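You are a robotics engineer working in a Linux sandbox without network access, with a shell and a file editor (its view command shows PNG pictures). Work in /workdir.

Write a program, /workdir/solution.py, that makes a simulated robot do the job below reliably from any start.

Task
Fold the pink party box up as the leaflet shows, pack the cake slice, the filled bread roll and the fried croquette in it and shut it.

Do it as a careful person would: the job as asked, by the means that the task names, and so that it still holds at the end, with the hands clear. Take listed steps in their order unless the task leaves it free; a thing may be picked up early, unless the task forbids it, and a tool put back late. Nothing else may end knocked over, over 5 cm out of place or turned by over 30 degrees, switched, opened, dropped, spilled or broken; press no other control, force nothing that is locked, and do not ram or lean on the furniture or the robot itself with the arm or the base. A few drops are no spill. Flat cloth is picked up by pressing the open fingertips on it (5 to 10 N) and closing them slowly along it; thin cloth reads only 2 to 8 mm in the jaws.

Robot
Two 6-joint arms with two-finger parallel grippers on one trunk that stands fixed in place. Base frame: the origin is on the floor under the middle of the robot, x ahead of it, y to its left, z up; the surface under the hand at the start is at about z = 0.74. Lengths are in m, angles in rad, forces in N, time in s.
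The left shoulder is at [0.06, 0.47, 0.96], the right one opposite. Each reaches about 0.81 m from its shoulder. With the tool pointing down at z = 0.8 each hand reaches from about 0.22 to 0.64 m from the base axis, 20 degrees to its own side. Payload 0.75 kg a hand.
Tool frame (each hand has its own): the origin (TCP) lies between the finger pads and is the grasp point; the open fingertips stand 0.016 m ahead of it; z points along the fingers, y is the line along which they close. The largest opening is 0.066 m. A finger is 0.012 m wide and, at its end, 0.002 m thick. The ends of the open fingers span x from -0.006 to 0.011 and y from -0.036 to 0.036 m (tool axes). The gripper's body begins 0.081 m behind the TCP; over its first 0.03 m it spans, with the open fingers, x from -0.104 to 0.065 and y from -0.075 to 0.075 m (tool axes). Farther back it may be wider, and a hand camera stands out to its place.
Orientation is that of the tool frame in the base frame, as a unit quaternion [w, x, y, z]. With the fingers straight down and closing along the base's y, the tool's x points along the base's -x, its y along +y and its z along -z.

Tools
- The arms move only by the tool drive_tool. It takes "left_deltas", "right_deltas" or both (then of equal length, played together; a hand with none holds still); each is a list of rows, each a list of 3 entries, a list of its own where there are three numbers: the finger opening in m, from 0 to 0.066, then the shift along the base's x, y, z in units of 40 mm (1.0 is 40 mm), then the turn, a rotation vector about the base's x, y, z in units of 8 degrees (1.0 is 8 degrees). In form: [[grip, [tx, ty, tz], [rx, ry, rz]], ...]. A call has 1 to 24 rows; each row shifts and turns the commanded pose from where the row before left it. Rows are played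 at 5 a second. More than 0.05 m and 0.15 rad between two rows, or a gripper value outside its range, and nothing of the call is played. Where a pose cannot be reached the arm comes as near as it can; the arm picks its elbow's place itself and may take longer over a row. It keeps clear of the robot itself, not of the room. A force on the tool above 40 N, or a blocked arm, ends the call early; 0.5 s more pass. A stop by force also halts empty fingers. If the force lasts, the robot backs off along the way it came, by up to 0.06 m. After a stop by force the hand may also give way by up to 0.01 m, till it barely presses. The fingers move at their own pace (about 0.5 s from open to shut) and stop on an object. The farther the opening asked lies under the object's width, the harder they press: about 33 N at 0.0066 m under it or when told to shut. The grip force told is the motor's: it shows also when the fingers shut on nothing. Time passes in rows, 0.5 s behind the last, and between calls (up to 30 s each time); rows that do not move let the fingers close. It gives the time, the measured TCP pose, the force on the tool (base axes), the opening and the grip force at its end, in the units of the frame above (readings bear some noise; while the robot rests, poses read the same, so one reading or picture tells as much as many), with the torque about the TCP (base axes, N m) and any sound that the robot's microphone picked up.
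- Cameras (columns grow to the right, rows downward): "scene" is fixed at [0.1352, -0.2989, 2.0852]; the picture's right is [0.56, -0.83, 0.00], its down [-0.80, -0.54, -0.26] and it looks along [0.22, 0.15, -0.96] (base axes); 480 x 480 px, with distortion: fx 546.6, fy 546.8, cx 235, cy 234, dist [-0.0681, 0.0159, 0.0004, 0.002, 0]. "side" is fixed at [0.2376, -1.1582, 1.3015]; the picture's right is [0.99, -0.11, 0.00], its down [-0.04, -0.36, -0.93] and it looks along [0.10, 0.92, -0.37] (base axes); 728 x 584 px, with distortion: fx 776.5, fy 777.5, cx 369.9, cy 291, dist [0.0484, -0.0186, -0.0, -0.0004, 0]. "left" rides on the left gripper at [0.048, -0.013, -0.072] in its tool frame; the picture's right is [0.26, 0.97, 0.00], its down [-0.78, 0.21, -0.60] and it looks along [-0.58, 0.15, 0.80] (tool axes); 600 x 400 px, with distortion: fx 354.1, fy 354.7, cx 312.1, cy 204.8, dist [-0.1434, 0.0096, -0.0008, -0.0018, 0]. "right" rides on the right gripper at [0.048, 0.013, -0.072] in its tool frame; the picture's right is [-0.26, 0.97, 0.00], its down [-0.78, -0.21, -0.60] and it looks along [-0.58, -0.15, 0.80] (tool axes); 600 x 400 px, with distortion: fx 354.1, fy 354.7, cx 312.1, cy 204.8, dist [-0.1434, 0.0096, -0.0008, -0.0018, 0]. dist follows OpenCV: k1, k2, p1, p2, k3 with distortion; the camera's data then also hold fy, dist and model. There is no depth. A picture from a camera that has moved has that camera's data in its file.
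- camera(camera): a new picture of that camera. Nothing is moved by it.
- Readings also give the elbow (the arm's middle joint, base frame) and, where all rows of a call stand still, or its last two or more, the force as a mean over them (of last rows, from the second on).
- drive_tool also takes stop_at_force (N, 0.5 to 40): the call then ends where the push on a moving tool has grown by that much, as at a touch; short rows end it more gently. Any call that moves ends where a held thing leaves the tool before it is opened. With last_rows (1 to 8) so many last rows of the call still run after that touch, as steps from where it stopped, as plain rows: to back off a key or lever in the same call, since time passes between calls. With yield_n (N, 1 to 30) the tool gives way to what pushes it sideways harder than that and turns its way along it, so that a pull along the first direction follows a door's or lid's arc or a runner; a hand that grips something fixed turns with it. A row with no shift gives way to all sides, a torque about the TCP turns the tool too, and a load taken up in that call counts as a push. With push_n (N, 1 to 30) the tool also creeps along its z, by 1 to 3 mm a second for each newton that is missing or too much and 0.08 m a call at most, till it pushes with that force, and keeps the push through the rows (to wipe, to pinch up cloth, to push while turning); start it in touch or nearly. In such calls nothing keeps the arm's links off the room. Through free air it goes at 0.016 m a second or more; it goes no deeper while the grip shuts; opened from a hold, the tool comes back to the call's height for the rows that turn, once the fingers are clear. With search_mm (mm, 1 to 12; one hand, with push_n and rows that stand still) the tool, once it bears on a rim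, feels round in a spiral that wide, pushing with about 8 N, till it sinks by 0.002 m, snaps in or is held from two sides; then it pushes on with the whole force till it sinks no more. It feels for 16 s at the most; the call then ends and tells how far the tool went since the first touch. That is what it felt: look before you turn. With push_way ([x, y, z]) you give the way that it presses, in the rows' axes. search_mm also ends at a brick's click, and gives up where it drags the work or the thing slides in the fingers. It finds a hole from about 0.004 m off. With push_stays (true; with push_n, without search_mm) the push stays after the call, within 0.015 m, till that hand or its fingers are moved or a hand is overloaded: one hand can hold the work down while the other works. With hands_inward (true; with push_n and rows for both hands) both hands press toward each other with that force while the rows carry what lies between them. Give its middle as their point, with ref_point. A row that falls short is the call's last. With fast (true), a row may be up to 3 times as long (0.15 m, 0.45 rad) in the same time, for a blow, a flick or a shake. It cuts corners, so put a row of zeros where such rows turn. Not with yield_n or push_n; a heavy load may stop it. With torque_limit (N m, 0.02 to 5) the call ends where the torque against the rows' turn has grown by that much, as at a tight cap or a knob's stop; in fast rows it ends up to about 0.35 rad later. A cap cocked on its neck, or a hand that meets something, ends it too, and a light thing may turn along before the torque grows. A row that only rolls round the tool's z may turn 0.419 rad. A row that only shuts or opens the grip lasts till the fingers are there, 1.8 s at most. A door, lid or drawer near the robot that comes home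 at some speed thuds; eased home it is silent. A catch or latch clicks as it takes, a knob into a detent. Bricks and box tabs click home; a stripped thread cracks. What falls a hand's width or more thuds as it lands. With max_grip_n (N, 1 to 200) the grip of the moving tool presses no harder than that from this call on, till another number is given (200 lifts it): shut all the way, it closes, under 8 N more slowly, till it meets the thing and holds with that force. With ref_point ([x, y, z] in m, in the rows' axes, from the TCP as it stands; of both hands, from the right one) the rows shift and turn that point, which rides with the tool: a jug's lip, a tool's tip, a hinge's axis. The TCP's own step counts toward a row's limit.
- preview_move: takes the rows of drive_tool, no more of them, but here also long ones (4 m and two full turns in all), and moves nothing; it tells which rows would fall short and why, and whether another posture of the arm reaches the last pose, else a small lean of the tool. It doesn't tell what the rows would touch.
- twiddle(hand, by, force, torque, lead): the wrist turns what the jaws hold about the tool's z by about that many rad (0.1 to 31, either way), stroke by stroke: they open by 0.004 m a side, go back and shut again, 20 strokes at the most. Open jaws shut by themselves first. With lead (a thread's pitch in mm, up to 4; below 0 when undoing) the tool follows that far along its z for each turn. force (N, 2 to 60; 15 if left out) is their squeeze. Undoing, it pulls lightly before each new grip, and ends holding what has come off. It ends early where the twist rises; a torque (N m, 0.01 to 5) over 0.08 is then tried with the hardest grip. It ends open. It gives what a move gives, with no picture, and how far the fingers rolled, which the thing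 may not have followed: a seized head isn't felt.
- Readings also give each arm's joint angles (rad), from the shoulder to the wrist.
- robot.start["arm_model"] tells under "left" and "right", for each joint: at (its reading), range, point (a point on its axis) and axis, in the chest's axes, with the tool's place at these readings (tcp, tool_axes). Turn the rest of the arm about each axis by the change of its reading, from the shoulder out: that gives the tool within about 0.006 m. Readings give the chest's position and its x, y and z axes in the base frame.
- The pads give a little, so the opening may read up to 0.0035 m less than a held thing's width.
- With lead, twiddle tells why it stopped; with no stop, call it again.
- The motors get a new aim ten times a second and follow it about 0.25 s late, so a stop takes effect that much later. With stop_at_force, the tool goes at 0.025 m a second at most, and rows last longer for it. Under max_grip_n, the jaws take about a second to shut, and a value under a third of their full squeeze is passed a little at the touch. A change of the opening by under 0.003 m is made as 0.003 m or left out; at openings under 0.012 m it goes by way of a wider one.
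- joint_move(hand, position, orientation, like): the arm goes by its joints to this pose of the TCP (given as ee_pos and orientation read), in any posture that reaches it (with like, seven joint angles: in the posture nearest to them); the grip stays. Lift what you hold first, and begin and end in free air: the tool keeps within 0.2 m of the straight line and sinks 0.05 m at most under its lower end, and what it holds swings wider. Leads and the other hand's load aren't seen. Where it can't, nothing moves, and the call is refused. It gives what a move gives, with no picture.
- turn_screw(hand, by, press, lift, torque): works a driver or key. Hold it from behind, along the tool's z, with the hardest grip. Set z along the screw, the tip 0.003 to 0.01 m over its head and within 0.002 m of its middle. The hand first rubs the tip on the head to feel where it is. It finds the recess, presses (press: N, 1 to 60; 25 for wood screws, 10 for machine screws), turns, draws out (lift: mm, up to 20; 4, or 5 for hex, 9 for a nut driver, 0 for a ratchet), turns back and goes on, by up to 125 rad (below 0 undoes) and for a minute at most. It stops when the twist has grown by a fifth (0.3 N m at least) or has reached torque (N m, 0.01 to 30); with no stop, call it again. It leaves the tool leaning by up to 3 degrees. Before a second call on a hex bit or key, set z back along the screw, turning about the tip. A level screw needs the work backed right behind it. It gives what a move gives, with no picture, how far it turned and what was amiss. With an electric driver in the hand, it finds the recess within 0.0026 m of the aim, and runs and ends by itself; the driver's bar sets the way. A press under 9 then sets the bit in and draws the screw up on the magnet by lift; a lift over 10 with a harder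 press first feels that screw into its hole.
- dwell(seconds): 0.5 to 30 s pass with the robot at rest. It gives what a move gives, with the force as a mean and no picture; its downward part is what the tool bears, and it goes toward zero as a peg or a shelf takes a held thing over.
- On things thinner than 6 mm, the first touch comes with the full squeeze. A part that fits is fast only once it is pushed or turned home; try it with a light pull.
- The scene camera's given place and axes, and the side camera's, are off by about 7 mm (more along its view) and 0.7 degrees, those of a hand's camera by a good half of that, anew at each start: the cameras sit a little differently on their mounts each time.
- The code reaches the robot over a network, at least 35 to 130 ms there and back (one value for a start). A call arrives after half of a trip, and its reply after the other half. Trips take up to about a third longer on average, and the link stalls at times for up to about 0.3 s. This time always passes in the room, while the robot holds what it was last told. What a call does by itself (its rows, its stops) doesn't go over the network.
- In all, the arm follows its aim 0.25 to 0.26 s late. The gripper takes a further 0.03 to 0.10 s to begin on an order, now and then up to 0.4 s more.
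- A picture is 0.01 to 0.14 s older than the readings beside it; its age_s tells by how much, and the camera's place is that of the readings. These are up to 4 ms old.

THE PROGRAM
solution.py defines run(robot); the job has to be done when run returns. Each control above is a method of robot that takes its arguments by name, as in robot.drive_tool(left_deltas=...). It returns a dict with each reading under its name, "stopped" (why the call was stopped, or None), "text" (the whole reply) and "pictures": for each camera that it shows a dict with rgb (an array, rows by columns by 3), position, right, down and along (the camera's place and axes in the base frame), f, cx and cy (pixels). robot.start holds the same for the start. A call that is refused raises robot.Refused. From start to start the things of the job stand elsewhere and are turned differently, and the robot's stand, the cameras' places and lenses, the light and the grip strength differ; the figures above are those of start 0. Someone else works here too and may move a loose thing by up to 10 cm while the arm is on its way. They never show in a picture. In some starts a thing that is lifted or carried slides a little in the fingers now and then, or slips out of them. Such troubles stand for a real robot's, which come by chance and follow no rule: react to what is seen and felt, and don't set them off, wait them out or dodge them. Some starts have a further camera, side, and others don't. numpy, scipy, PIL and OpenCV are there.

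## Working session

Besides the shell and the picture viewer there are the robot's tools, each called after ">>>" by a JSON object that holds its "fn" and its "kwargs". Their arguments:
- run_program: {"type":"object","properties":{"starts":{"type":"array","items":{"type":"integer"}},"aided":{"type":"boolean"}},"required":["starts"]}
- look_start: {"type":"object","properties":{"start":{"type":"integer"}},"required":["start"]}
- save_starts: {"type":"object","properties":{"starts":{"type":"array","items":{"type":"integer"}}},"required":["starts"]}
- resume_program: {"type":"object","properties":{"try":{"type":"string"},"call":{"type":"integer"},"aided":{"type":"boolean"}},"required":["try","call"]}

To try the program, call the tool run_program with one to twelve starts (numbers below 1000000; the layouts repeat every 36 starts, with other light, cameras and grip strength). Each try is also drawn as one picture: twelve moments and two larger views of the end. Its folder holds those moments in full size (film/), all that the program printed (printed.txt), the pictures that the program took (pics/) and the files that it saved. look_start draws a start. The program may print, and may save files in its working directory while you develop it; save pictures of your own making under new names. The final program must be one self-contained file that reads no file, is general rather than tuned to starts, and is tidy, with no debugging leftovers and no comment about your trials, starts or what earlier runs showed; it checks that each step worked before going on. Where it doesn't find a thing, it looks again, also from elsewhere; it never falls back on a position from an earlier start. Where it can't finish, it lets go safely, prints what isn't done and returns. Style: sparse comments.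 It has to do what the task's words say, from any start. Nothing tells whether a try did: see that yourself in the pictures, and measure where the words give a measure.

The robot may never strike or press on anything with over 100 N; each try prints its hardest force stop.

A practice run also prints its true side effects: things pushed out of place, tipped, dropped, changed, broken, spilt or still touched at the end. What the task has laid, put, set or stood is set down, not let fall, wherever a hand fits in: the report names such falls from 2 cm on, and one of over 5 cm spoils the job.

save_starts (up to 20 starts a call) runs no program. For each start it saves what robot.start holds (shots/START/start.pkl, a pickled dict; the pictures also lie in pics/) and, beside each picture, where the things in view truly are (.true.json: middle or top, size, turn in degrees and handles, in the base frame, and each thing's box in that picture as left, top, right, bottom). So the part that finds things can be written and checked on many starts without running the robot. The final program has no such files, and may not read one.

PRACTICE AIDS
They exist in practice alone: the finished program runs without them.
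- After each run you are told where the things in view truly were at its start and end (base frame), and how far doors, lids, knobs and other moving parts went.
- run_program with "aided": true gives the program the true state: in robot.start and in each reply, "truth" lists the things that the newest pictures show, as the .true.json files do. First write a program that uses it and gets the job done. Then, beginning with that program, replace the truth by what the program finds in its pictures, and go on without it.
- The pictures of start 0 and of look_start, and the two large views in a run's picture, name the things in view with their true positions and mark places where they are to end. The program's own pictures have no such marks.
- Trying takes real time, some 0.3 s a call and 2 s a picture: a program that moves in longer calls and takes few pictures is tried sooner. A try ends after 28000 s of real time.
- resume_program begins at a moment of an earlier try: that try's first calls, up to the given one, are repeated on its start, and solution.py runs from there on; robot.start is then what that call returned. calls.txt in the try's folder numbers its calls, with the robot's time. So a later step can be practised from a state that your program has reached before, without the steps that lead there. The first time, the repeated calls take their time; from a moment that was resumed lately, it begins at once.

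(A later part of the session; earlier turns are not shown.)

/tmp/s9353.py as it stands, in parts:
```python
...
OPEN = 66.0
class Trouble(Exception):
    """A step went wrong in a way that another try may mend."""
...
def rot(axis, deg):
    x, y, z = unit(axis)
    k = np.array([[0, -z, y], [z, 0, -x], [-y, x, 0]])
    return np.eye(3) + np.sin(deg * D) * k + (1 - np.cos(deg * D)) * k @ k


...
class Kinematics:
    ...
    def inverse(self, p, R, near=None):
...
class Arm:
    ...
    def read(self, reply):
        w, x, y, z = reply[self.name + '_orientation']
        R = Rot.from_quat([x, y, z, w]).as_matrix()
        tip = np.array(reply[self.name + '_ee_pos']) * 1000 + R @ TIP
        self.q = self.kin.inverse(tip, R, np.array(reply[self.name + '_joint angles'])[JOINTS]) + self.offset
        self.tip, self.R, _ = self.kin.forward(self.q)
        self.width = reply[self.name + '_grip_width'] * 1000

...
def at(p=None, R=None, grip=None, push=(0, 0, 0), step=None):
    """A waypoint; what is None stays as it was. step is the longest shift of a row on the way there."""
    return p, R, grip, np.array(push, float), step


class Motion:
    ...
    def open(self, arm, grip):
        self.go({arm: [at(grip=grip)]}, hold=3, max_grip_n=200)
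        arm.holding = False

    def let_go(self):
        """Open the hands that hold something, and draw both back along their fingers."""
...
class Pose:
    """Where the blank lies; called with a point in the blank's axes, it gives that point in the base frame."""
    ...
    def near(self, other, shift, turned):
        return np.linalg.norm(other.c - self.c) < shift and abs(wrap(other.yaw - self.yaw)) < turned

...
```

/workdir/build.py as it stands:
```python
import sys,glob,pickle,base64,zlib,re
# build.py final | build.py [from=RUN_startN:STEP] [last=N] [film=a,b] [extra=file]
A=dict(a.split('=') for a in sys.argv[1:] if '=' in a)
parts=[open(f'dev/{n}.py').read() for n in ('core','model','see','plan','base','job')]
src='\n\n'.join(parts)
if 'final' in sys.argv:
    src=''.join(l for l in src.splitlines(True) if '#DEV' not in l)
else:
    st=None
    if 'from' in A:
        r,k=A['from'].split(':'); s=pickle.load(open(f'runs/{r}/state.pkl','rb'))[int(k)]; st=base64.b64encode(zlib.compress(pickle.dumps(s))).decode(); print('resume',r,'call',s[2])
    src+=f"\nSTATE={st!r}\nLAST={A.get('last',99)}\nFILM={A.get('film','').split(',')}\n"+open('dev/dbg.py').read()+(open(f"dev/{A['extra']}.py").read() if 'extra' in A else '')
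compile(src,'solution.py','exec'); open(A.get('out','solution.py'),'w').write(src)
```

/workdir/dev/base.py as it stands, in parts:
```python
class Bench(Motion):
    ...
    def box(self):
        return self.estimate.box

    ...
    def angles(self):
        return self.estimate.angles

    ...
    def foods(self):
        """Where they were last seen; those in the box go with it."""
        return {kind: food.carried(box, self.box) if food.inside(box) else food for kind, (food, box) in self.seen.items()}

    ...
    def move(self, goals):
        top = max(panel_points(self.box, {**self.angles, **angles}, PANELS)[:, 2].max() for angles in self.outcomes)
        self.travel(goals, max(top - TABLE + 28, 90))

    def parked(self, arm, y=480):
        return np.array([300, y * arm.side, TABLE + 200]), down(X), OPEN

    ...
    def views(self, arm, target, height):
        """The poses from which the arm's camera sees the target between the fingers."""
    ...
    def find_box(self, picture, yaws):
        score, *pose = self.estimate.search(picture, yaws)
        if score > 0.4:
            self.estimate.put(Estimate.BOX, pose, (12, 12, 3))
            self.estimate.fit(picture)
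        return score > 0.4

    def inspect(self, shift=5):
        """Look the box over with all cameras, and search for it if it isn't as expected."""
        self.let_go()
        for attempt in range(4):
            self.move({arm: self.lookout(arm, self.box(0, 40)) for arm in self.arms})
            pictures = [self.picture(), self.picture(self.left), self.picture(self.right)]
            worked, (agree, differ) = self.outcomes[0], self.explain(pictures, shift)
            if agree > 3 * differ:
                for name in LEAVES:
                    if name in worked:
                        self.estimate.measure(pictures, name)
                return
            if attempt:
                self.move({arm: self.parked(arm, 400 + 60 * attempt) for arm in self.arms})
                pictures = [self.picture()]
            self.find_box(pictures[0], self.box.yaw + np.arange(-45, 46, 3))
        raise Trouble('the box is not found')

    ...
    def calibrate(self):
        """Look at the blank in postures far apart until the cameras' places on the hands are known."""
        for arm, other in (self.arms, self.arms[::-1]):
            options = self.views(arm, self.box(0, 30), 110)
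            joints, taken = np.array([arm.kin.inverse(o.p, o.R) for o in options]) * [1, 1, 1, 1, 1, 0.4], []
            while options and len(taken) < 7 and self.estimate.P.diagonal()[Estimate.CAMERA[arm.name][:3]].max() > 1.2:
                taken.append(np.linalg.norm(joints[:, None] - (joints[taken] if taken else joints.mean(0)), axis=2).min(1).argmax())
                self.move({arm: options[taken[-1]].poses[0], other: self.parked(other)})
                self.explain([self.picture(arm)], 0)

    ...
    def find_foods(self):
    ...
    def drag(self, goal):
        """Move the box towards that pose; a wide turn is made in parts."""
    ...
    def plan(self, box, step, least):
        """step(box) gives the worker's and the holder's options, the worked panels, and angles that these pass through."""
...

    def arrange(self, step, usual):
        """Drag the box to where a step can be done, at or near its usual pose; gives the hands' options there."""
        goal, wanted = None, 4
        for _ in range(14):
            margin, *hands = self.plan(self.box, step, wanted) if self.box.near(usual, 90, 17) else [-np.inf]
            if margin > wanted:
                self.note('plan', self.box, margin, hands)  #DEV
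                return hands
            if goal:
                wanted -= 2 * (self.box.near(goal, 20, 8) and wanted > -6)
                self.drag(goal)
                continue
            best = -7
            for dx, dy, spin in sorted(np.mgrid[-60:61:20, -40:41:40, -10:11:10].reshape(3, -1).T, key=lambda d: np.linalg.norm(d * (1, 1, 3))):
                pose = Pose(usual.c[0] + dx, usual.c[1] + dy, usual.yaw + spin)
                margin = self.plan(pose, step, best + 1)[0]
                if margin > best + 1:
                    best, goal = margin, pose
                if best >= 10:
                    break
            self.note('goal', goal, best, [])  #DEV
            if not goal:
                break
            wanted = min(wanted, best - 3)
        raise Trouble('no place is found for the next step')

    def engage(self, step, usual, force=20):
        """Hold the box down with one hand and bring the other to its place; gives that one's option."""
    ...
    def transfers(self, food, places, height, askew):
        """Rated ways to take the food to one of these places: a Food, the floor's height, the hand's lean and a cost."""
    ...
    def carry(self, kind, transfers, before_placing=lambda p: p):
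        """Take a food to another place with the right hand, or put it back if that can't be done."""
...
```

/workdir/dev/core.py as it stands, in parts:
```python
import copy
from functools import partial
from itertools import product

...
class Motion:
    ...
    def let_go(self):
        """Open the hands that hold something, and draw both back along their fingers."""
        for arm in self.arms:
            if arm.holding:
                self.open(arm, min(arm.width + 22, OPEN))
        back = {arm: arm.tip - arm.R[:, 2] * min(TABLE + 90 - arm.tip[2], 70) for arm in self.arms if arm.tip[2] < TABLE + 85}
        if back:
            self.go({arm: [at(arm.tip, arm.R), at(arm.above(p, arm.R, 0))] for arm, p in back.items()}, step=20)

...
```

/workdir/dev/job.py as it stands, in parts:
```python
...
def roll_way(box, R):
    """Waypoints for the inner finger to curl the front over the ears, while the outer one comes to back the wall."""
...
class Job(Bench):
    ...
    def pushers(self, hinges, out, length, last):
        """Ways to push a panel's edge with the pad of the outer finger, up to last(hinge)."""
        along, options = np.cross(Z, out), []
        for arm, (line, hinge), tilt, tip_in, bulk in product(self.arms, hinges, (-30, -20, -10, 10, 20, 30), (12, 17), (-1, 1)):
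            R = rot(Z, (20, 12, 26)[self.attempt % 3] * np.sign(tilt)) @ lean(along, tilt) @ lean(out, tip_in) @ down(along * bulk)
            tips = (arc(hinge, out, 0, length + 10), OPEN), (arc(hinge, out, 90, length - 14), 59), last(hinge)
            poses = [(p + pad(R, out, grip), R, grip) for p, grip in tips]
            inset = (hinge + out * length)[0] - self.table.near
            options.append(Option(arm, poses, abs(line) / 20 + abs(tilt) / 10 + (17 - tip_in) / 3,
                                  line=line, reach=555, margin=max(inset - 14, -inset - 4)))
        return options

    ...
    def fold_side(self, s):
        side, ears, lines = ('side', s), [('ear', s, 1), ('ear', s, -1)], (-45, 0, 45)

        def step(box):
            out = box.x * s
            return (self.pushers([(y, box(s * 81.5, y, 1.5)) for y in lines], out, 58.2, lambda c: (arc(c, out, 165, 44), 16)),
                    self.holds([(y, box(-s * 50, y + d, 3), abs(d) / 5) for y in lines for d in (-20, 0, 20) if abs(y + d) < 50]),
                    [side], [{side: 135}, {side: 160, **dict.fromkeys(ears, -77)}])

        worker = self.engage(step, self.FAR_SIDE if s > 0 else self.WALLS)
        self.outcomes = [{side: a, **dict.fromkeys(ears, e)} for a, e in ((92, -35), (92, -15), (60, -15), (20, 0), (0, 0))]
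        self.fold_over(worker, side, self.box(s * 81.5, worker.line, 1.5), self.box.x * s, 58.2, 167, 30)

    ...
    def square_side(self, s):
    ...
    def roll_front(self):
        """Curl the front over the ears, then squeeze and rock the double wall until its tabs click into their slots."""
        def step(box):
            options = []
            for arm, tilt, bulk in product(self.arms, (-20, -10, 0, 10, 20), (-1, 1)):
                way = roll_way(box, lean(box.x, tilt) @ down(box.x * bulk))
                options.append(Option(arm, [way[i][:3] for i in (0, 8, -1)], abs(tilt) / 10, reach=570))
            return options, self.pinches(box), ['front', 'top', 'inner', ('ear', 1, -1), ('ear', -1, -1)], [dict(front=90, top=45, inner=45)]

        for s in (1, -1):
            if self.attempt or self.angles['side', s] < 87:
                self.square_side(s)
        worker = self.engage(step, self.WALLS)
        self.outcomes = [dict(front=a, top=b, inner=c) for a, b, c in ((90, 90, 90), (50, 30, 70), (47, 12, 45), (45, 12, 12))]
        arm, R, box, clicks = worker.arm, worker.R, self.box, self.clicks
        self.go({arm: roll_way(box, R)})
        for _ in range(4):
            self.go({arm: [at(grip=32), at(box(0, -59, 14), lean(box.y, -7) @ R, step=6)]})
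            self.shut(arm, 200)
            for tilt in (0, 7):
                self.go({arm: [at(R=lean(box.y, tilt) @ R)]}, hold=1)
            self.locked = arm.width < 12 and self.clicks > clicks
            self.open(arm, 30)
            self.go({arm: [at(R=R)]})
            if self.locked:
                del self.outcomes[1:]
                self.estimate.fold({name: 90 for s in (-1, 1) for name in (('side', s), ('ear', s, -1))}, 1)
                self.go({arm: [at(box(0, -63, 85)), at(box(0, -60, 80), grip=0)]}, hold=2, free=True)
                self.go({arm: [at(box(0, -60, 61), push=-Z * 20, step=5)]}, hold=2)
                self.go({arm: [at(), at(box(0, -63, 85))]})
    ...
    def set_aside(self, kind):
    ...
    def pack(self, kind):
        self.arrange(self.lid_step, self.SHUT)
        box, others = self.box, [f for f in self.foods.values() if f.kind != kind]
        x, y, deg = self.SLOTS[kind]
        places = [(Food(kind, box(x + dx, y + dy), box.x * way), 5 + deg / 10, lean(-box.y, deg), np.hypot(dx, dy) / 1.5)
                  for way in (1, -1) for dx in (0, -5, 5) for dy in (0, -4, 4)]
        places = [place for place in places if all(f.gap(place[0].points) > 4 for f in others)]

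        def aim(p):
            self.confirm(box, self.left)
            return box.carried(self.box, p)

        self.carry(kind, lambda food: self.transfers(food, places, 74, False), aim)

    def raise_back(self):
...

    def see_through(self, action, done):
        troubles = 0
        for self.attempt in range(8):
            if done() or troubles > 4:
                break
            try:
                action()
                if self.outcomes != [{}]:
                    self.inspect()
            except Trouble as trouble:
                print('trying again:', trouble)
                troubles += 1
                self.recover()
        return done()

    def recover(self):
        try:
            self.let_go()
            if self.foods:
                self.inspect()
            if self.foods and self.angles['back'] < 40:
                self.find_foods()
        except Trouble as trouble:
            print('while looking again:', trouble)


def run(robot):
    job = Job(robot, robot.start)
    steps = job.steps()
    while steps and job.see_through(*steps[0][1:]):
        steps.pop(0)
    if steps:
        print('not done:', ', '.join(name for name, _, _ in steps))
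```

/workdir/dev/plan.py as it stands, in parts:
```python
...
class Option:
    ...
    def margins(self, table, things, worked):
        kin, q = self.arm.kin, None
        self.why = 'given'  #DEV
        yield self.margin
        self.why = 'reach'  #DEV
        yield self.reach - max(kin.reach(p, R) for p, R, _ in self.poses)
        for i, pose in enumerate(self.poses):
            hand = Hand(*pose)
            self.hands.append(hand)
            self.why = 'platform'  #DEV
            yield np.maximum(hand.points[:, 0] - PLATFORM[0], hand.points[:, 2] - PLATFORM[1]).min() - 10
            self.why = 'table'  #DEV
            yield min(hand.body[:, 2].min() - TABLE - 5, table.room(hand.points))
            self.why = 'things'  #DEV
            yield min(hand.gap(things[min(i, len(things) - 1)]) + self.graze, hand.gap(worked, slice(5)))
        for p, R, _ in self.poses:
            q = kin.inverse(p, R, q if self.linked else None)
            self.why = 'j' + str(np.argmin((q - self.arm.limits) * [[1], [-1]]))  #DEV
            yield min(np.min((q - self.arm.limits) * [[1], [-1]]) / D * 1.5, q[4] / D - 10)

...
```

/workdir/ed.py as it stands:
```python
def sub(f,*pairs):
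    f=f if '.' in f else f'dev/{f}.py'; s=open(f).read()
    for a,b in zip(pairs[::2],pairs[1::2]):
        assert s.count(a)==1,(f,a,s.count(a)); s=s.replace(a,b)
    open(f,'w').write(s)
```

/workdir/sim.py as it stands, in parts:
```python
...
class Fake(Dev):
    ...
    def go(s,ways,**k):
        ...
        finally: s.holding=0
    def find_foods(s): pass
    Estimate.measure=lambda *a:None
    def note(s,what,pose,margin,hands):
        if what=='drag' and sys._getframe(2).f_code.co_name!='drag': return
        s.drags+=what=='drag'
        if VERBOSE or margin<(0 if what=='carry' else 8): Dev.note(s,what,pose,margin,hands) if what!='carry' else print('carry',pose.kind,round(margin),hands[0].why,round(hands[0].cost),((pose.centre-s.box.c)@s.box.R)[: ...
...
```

```bash
cd /workdir && export OMP_NUM_THREADS=1 && python3 - <<'EOF'
from ed import sub
sub('plan',"yield min(np.min((q - self.arm.limits) * [[1], [-1]]) / D * 1.5, q[4] / D - 10)","yield min(np.min((q - self.arm.limits) * [[1], [-1]]) / D * 2 - 7, q[4] / D - 10)")
sub('core',"""            if arm.holding:
                self.open(arm, min(arm.width + 22, OPEN))""","""            if arm.holding or 2 < arm.width < 22:
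                self.open(arm, min(arm.width + 22, OPEN))""",
"import copy\n","import copy\nfrom contextlib import suppress\n")
sub('base',"""        self.let_go()
        for attempt in range(4):""","""        self.let_go()
        expected = copy.deepcopy(self.estimate)
        for attempt in range(4):""",
"""            self.find_box(pictures[0], self.box.yaw + np.arange(-45, 46, 3))
""","""            self.estimate = copy.deepcopy(expected)
            if attempt < 3:
                self.find_box(pictures[0], self.box.yaw + (np.arange(-45, 46, 3) if attempt < 2 else np.arange(0, 360, 4)))
""",
"""            if attempt:
                self.move({arm: self.parked(arm, 400 + 60 * attempt)""","""            if attempt in (1, 2):
                self.move({arm: self.parked(arm, 400 + 60 * attempt)""",
"""            options = self.views(arm, self.box(0, 30), 110)
            joints, taken = np.array([arm.kin.inverse(o.p, o.R) for o in options]) * [1, 1, 1, 1, 1, 0.4], []
            while options and len(taken) < 7 and""","""            options = self.views(arm, self.box(0, 30), 110)
            joints, taken = np.array([arm.kin.inverse(o.p, o.R) * [1, 1, 1, 1, 1, 0.4] for o in options]), []
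            while len(taken) < min(len(options) / 3, 7) and""",
"""    def arrange(self, step, usual):""",'''    def best_pose(self, step, usual):
        """The pose nearest to the usual one that leaves a step a good margin, or else the best one; and that margin."""
        best, goal = -15, usual
        changes = sorted(np.mgrid[-60:61:20, -40:41:40, -10:11:10].reshape(3, -1).T, key=lambda d: np.linalg.norm(d * (1, 1, 3)))
        for scale, enough in ((1, 10), (0.4, 5)):
            x, y, yaw = *goal.c[:2], goal.yaw
            for change in changes:
                if best >= enough:
                    break
                pose = Pose(*((x, y, yaw) + change * scale))
                margin = self.plan(pose, step, best + 1)[0]
                if margin > best + 1:
                    best, goal = margin, pose
        self.note('goal', goal, best, [])  #DEV
        return goal, best

    def arrange(self, step, usual):''',
"self.box.near(usual, 90, 17)","self.box.near(usual, 110, 19)")
s=open('dev/base.py').read()
a=s.index("                self.drag(goal)\n                continue"); b=s.index("        raise Trouble('no place is found")
s=s[:a]+"""                self.drag(goal)
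            else:
                goal, best = self.best_pose(step, usual)
                if best < -8:
                    break
                wanted = min(wanted, best - 3)
"""+s[b:]
open('dev/base.py','w').write(s)
sub('job',"""        along, options = np.cross(Z, out), []
        for arm, (line, hinge), tilt, tip_in, bulk in product(self.arms, hinges, (-30, -20, -10, 10, 20, 30), (12, 17), (-1, 1)):
            R = rot(Z, (20, 12, 26)[self.attempt % 3] * np.sign(tilt)) @""","""        along, options, skews = np.cross(Z, out), [], ((20, 12, 26)[self.attempt % 3], 27)
        for arm, (line, hinge), tilt, tip_in, bulk, skew in product(self.arms, hinges, (-30, -20, -10, 10, 20, 30), (12, 17), (-1, 1), skews):
            R = rot(Z, skew * np.sign(tilt)) @""",
"abs(line) / 20 + abs(tilt) / 10 + (17 - tip_in) / 3,","abs(line) / 20 + abs(tilt) / 10 + (17 - tip_in) / 3 + 8 * (skew != skews[0]),",
"""        worker = self.engage(step, self.FAR_SIDE if s > 0 else self.WALLS)
""","""        if s > 0 and not self.attempt:
            self.arrange(step, self.FAR_SIDE)
            self.calibrate()
        worker = self.engage(step, self.FAR_SIDE if s > 0 else self.WALLS)
""",
"""        for s in (1, -1):
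            if self.attempt or self.angles['side', s] < 87:
                self.square_side(s)
""","""        rolled = self.angles['front'] > 80
        for s in (1, -1):
            if not rolled and (self.attempt or self.angles['side', s] < 87):
                self.square_side(s)
""",
"""        arm, R, box, clicks = worker.arm, worker.R, self.box, self.clicks
        self.go({arm: roll_way(box, R)})
        for _ in range(4):
""","""        arm, R, box = worker.arm, worker.R, self.box
        self.go({arm: [at(box(0, -100, 95)), at(box(0, -50, 95)), at(box(0, -50, 25), step=10)] if rolled else roll_way(box, R)})
        for _ in range(8):
""",
"self.clicks > clicks","self.clicks > 0",
"""        self.carry(kind, lambda food: self.transfers(food, places, 74, False), aim)
""","""        if not self.transfers(self.foods[kind], places, 74, False):
            self.set_aside(kind)
        self.carry(kind, lambda food: self.transfers(food, places, 74, False), aim)
""")
s=open('dev/job.py').read()
a=s.index("    def see_through(self"); 
s=s[:a]+'''    def see_through(self, action, done):
        """Do a step until it is seen to be done; after a trouble, nothing is tried before the box is found again."""
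        troubles, unsure = 0, False
        for self.attempt in range(10):
            try:
                if unsure:
                    self.recover()
                unsure = False
                if done() or troubles > 5:
                    break
                action()
                if self.outcomes != [{}]:
                    self.inspect()
            except Trouble as trouble:
                print('trying again:', trouble)
                troubles, unsure = troubles + 1, True
        return not unsure and done()

    def recover(self):
        self.let_go()
        if self.foods:
            self.inspect()
            if self.angles['back'] < 40:
                with suppress(Trouble):
                    self.find_foods()


def run(robot):
    job = Job(robot, robot.start)
    steps = job.steps()
    while steps and job.see_through(*steps[0][1:]):
        steps.pop(0)
    if steps:
        with suppress(Trouble):
            job.let_go()
        print('not done:', ', '.join(name for name, _, _ in steps))
'''
open('dev/job.py','w').write(s)
sub('sim.py',"    def find_foods(s): pass","    def find_foods(s): pass\n    def calibrate(s): pass")
EOF
(timeout 560 python3 sim.py 34 -v | cut -c1-170 | uniq -c | grep -v "==" | head -50) & (timeout 560 python3 sim.py 5 3 | cut -c1-170 | uniq -c | head -40 > /tmp/o2); wait; cat /tmp/o2
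```

```text
      1 --- 34 near 190 right -608
      1 carry cake slice 27 j5 0 [ 137. -382.] z=[0. 0.] b=[-1. -0.] z=[0. 0.] b=[-1.  0.]
      1 carry bread roll 32 j5 0 [ 236. -367.] z=[0. 0.] b=[-1.   0.1] z=[0. 0.] b=[-1.  0.]
      1 goal [340. 135.  12.] m=15
      1 drag [340. 135.  12.] m=14 l:17(j7) c=1 z=[ 0.1 -0.1] b=[ 0.6 -0.8] [ 0 90  3] r:14(j7) c=3 z=[0.1 0.1] b=[0.6 0.8] [   0 -100    3]
      2 plan [340. 135.  12.] m=15 l:17(things) c=2 z=[-0.1 -0.4] b=[-0.5  0.8] 0 r:23(j7) c=7 z=[-0.1  0.6] b=[-0.3  0.8] 0
      1 goal [394. 100.  -4.] m=4
      1 drag [394. 100.  -4.] m=22 l:22(table) c=0 z=[0. 0.] b=[ 0.2 -1. ] 0
      1 plan [394. 100.  -4.] m=4 l:4(platform) c=5 z=[-0.  -0.5] b=[0.4 0.8] 0 r:9(things) c=7 z=[0.  0.6] b=[-1.  -0.1] 0
      1 goal [358.  60.   2.] m=18
      1 drag [358.  60.   2.] m=22 l:22(table) c=0 z=[0. 0.] b=[-0.1 -1. ] 0
      1 plan [358.  60.   2.] m=18 l:18(j7) c=0 z=[ 0.  -0.5] b=[ 0.  -0.9] 0 r:19(things) c=3 z=[-0.   0.6] b=[ 0.9 -0.3] 0
      1 goal [378. 100.  -8.] m=6
      1 drag [378. 100.  -8.] m=24 l:24(things) c=0 z=[0. 0.] b=[ 0. -1.] 0
      1 plan [378. 100.  -8.] m=6 l:7(things) c=0 z=[-0.1 -0.5] b=[-0.1 -0.9] 0 r:23(j7) c=5 z=[-0.   0.6] b=[ 0.3 -0.8] 0
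      1 goal [358.  60.  -8.] m=12
      1 drag [358.  60.  -8.] m=20 l:20(j7) c=0 z=[0. 0.] b=[-0.1 -1. ] 0
      1 plan [358.  60.  -8.] m=12 r:12(table) c=0 z=[0.1 0.5] b=[0.1 0.9] 0 l:13(things) c=4 z=[ 0.3 -0.2] b=[0.3 1. ] 0
      1 goal [398.  60.   2.] m=10
      1 drag [398.  60.   2.] m=17 l:17(platform) c=0 z=[0. 0.] b=[-0.1 -1. ] 0
      1 plan [398.  60.   2.] m=10 r:10(things) c=0 z=[-0.   0.5] b=[-0.   0.9] 0 l:11(things) c=4 z=[-0.1 -0.4] b=[0.8 0.5] 0
      1 goal [358.  20.  -8.] m=12
      1 drag [358.  20.  -8.] m=17 l:17(platform) c=0 z=[0. 0.] b=[ 0. -1.] 0
      1 plan [358.  20.  -8.] m=12 r:17(j7) c=11 z=[0.3 0.1] b=[-0.8  0.6] 0 l:13(platform) c=4 z=[-0.1 -0.6] b=[0.1 0.8] 0
      1 square [358.  20.  -8.] m=19 l:19(j7) c=1 z=[-0.  -0.2] b=[-0.1 -1. ] 0
      1 plan [358.  20.  -8.] m=8 r:8(things) c=2 z=[ 0.3 -0. ] b=[-0.9  0.1] 0 l:11(things) c=4 z=[-0.1 -0.4] b=[-0.1 -0.9] 0
      1 goal [ 388. -125.   12.] m=10
      1 drag [ 388. -125.   12.] m=23 r:23(platform) c=0 z=[0. 0.] b=[0.1 1. ] 0
      1 plan [ 388. -125.   12.] m=10 l:19(j7) c=3 z=[ 0.  -0.6] b=[ 0.5 -0.7] 0 r:17(things) c=3 z=[-0.1  0.6] b=[0.9 0.4] 0
      1    ! fold_over hands=-2.8
      1    ! fold_over hands=-2.3
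      1    ! open hands=-2.3
      1    ! let_go hands=-2.3
      1 goal [ 388. -125.   -8.] m=11
      1 drag [ 388. -125.   -8.] m=26 r:26(things) c=0 z=[0. 0.] b=[ 0.2 -1. ] 0
      1 plan [ 388. -125.   -8.] m=11 r:13(things) c=2 z=[0.2 0.4] b=[ 0.2 -0.9] 0 l:22(table) c=10 z=[-0.1 -0.5] b=[ 0.1 -0.8] 0
      1    ! fold_over hands=-1.4
      1 plan [ 388. -125.   -8.] m=9 l:13(reach) c=1 z=[-0.3 -0.2] b=[ 0.9 -0.5] 0 r:9(things) c=3 z=[0.1 0.6] b=[ 0.3 -0.8] 0
      1 goal [385.  10.   0.] m=19
      1 drag [385.  10.   0.] m=26 r:26(things) c=0 z=[0. 0.] b=[-0.1 -1. ] 0
      1 plan [385.  10.   0.] m=19 l:30(j11) c=0 z=[0. 0.] b=[-0.  1.] 0 r:19(things) c=2 z=[-0.2  0.3] b=[ 0.3 -0.9] 0
      1 plan [385.  10.   0.] m=22 l:22(j7) c=0 z=[ 0.  -0.6] b=[ 1. -0.] 0 r:27(j7) c=0 z=[0.  0.8] b=[ 1. -0.] 0
      1 carry croquette 7 things 1 [ 8. 41.] z=[0. 0.] b=[0.4 0.9] z=[0.  0.4] b=[ 1. -0.]
      1 plan [385.  10.   0.] m=22 l:22(j7) c=0 z=[ 0.  -0.6] b=[ 1. -0.] 0 r:27(j7) c=0 z=[0.  0.8] b=[ 1. -0.] 0
      1 carry bread roll 8 things 0 [-39.  -2.] z=[0. 0.] b=[ 1. -0.] z=[0. 0.] b=[ 1. -0.]
      1 plan [385.  10.   0.] m=22 l:22(j7) c=0 z=[ 0.  -0.6] b=[ 1. -0.] 0 r:27(j7) c=0 z=[0.  0.8] b=[ 1. -0.] 0
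      1 carry cake slice 5 reach 3 [ 30. -10.] z=[0. 0.] b=[-1.  0.] z=[0. 0.] b=[-1.  0.]
      1    ! carry rreach=-1.6
      1 plan [385.  10.   0.] m=22 l:22(j7) c=0 z=[ 0.  -0.6] b=[ 1. -0.] 0 r:27(j7) c=0 z=[0.  0.8] b=[ 1. -0.] 0
      1 --- 34: drags 10 robot 820s cpu 225s
      1 --- 5 near 186 right -400
      1 goal [418.  20.  12.] m=6
      1 plan [418.  20.  12.] m=6 r:11(things) c=5 z=[-0.   0.6] b=[-0.5  0.7] 45 l:11(things) c=3 z=[ 0.1 -0.5] b=[0.1 0.8] 45
      1 plan [398. 100.   2.] m=7 l:7(things) c=0 z=[ 0.  -0.5] b=[ 0.  -0.9] 0 r:19(j7) c=5 z=[0.  0.6] b=[-1.  -0.1] 0
      1 plan [358.  60.   2.] m=8 r:23(things) c=0 z=[-0.   0.5] b=[-0.   0.9] 0 l:8(things) c=2 z=[ 0.  -0.4] b=[0.3 0.9] 0
      1 plan [ 388. -125.    2.] m=7 r:8(platform) c=13 z=[-0.1  0.5] b=[-0.4  0.8] 0 l:7(things) c=9 z=[-0.2 -0.5] b=[ 0.1 -0.8] 0
      1    ! carry rreach=-2.0
      1 --- 5: drags 9 robot 858s cpu 200s
      1 --- 3 near 182 right -500
      1 drag [369. 174. 115.] m=4 l:28(j7) c=4 z=[ 0.1 -0. ] b=[ 1.  -0.2] [   0 -165    3] r:4(j7) c=5 z=[0.1 0.3] b=[1.  0.2] [ 0 90  3]
      1    ! carry rreach=-1.9
      1 --- 3: drags 12 robot 875s cpu 169s
```

```bash
cd /workdir && python3 build.py && rm -rf old/dev_073 && cp -r dev old/dev_073
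```

```text
(no output)
```

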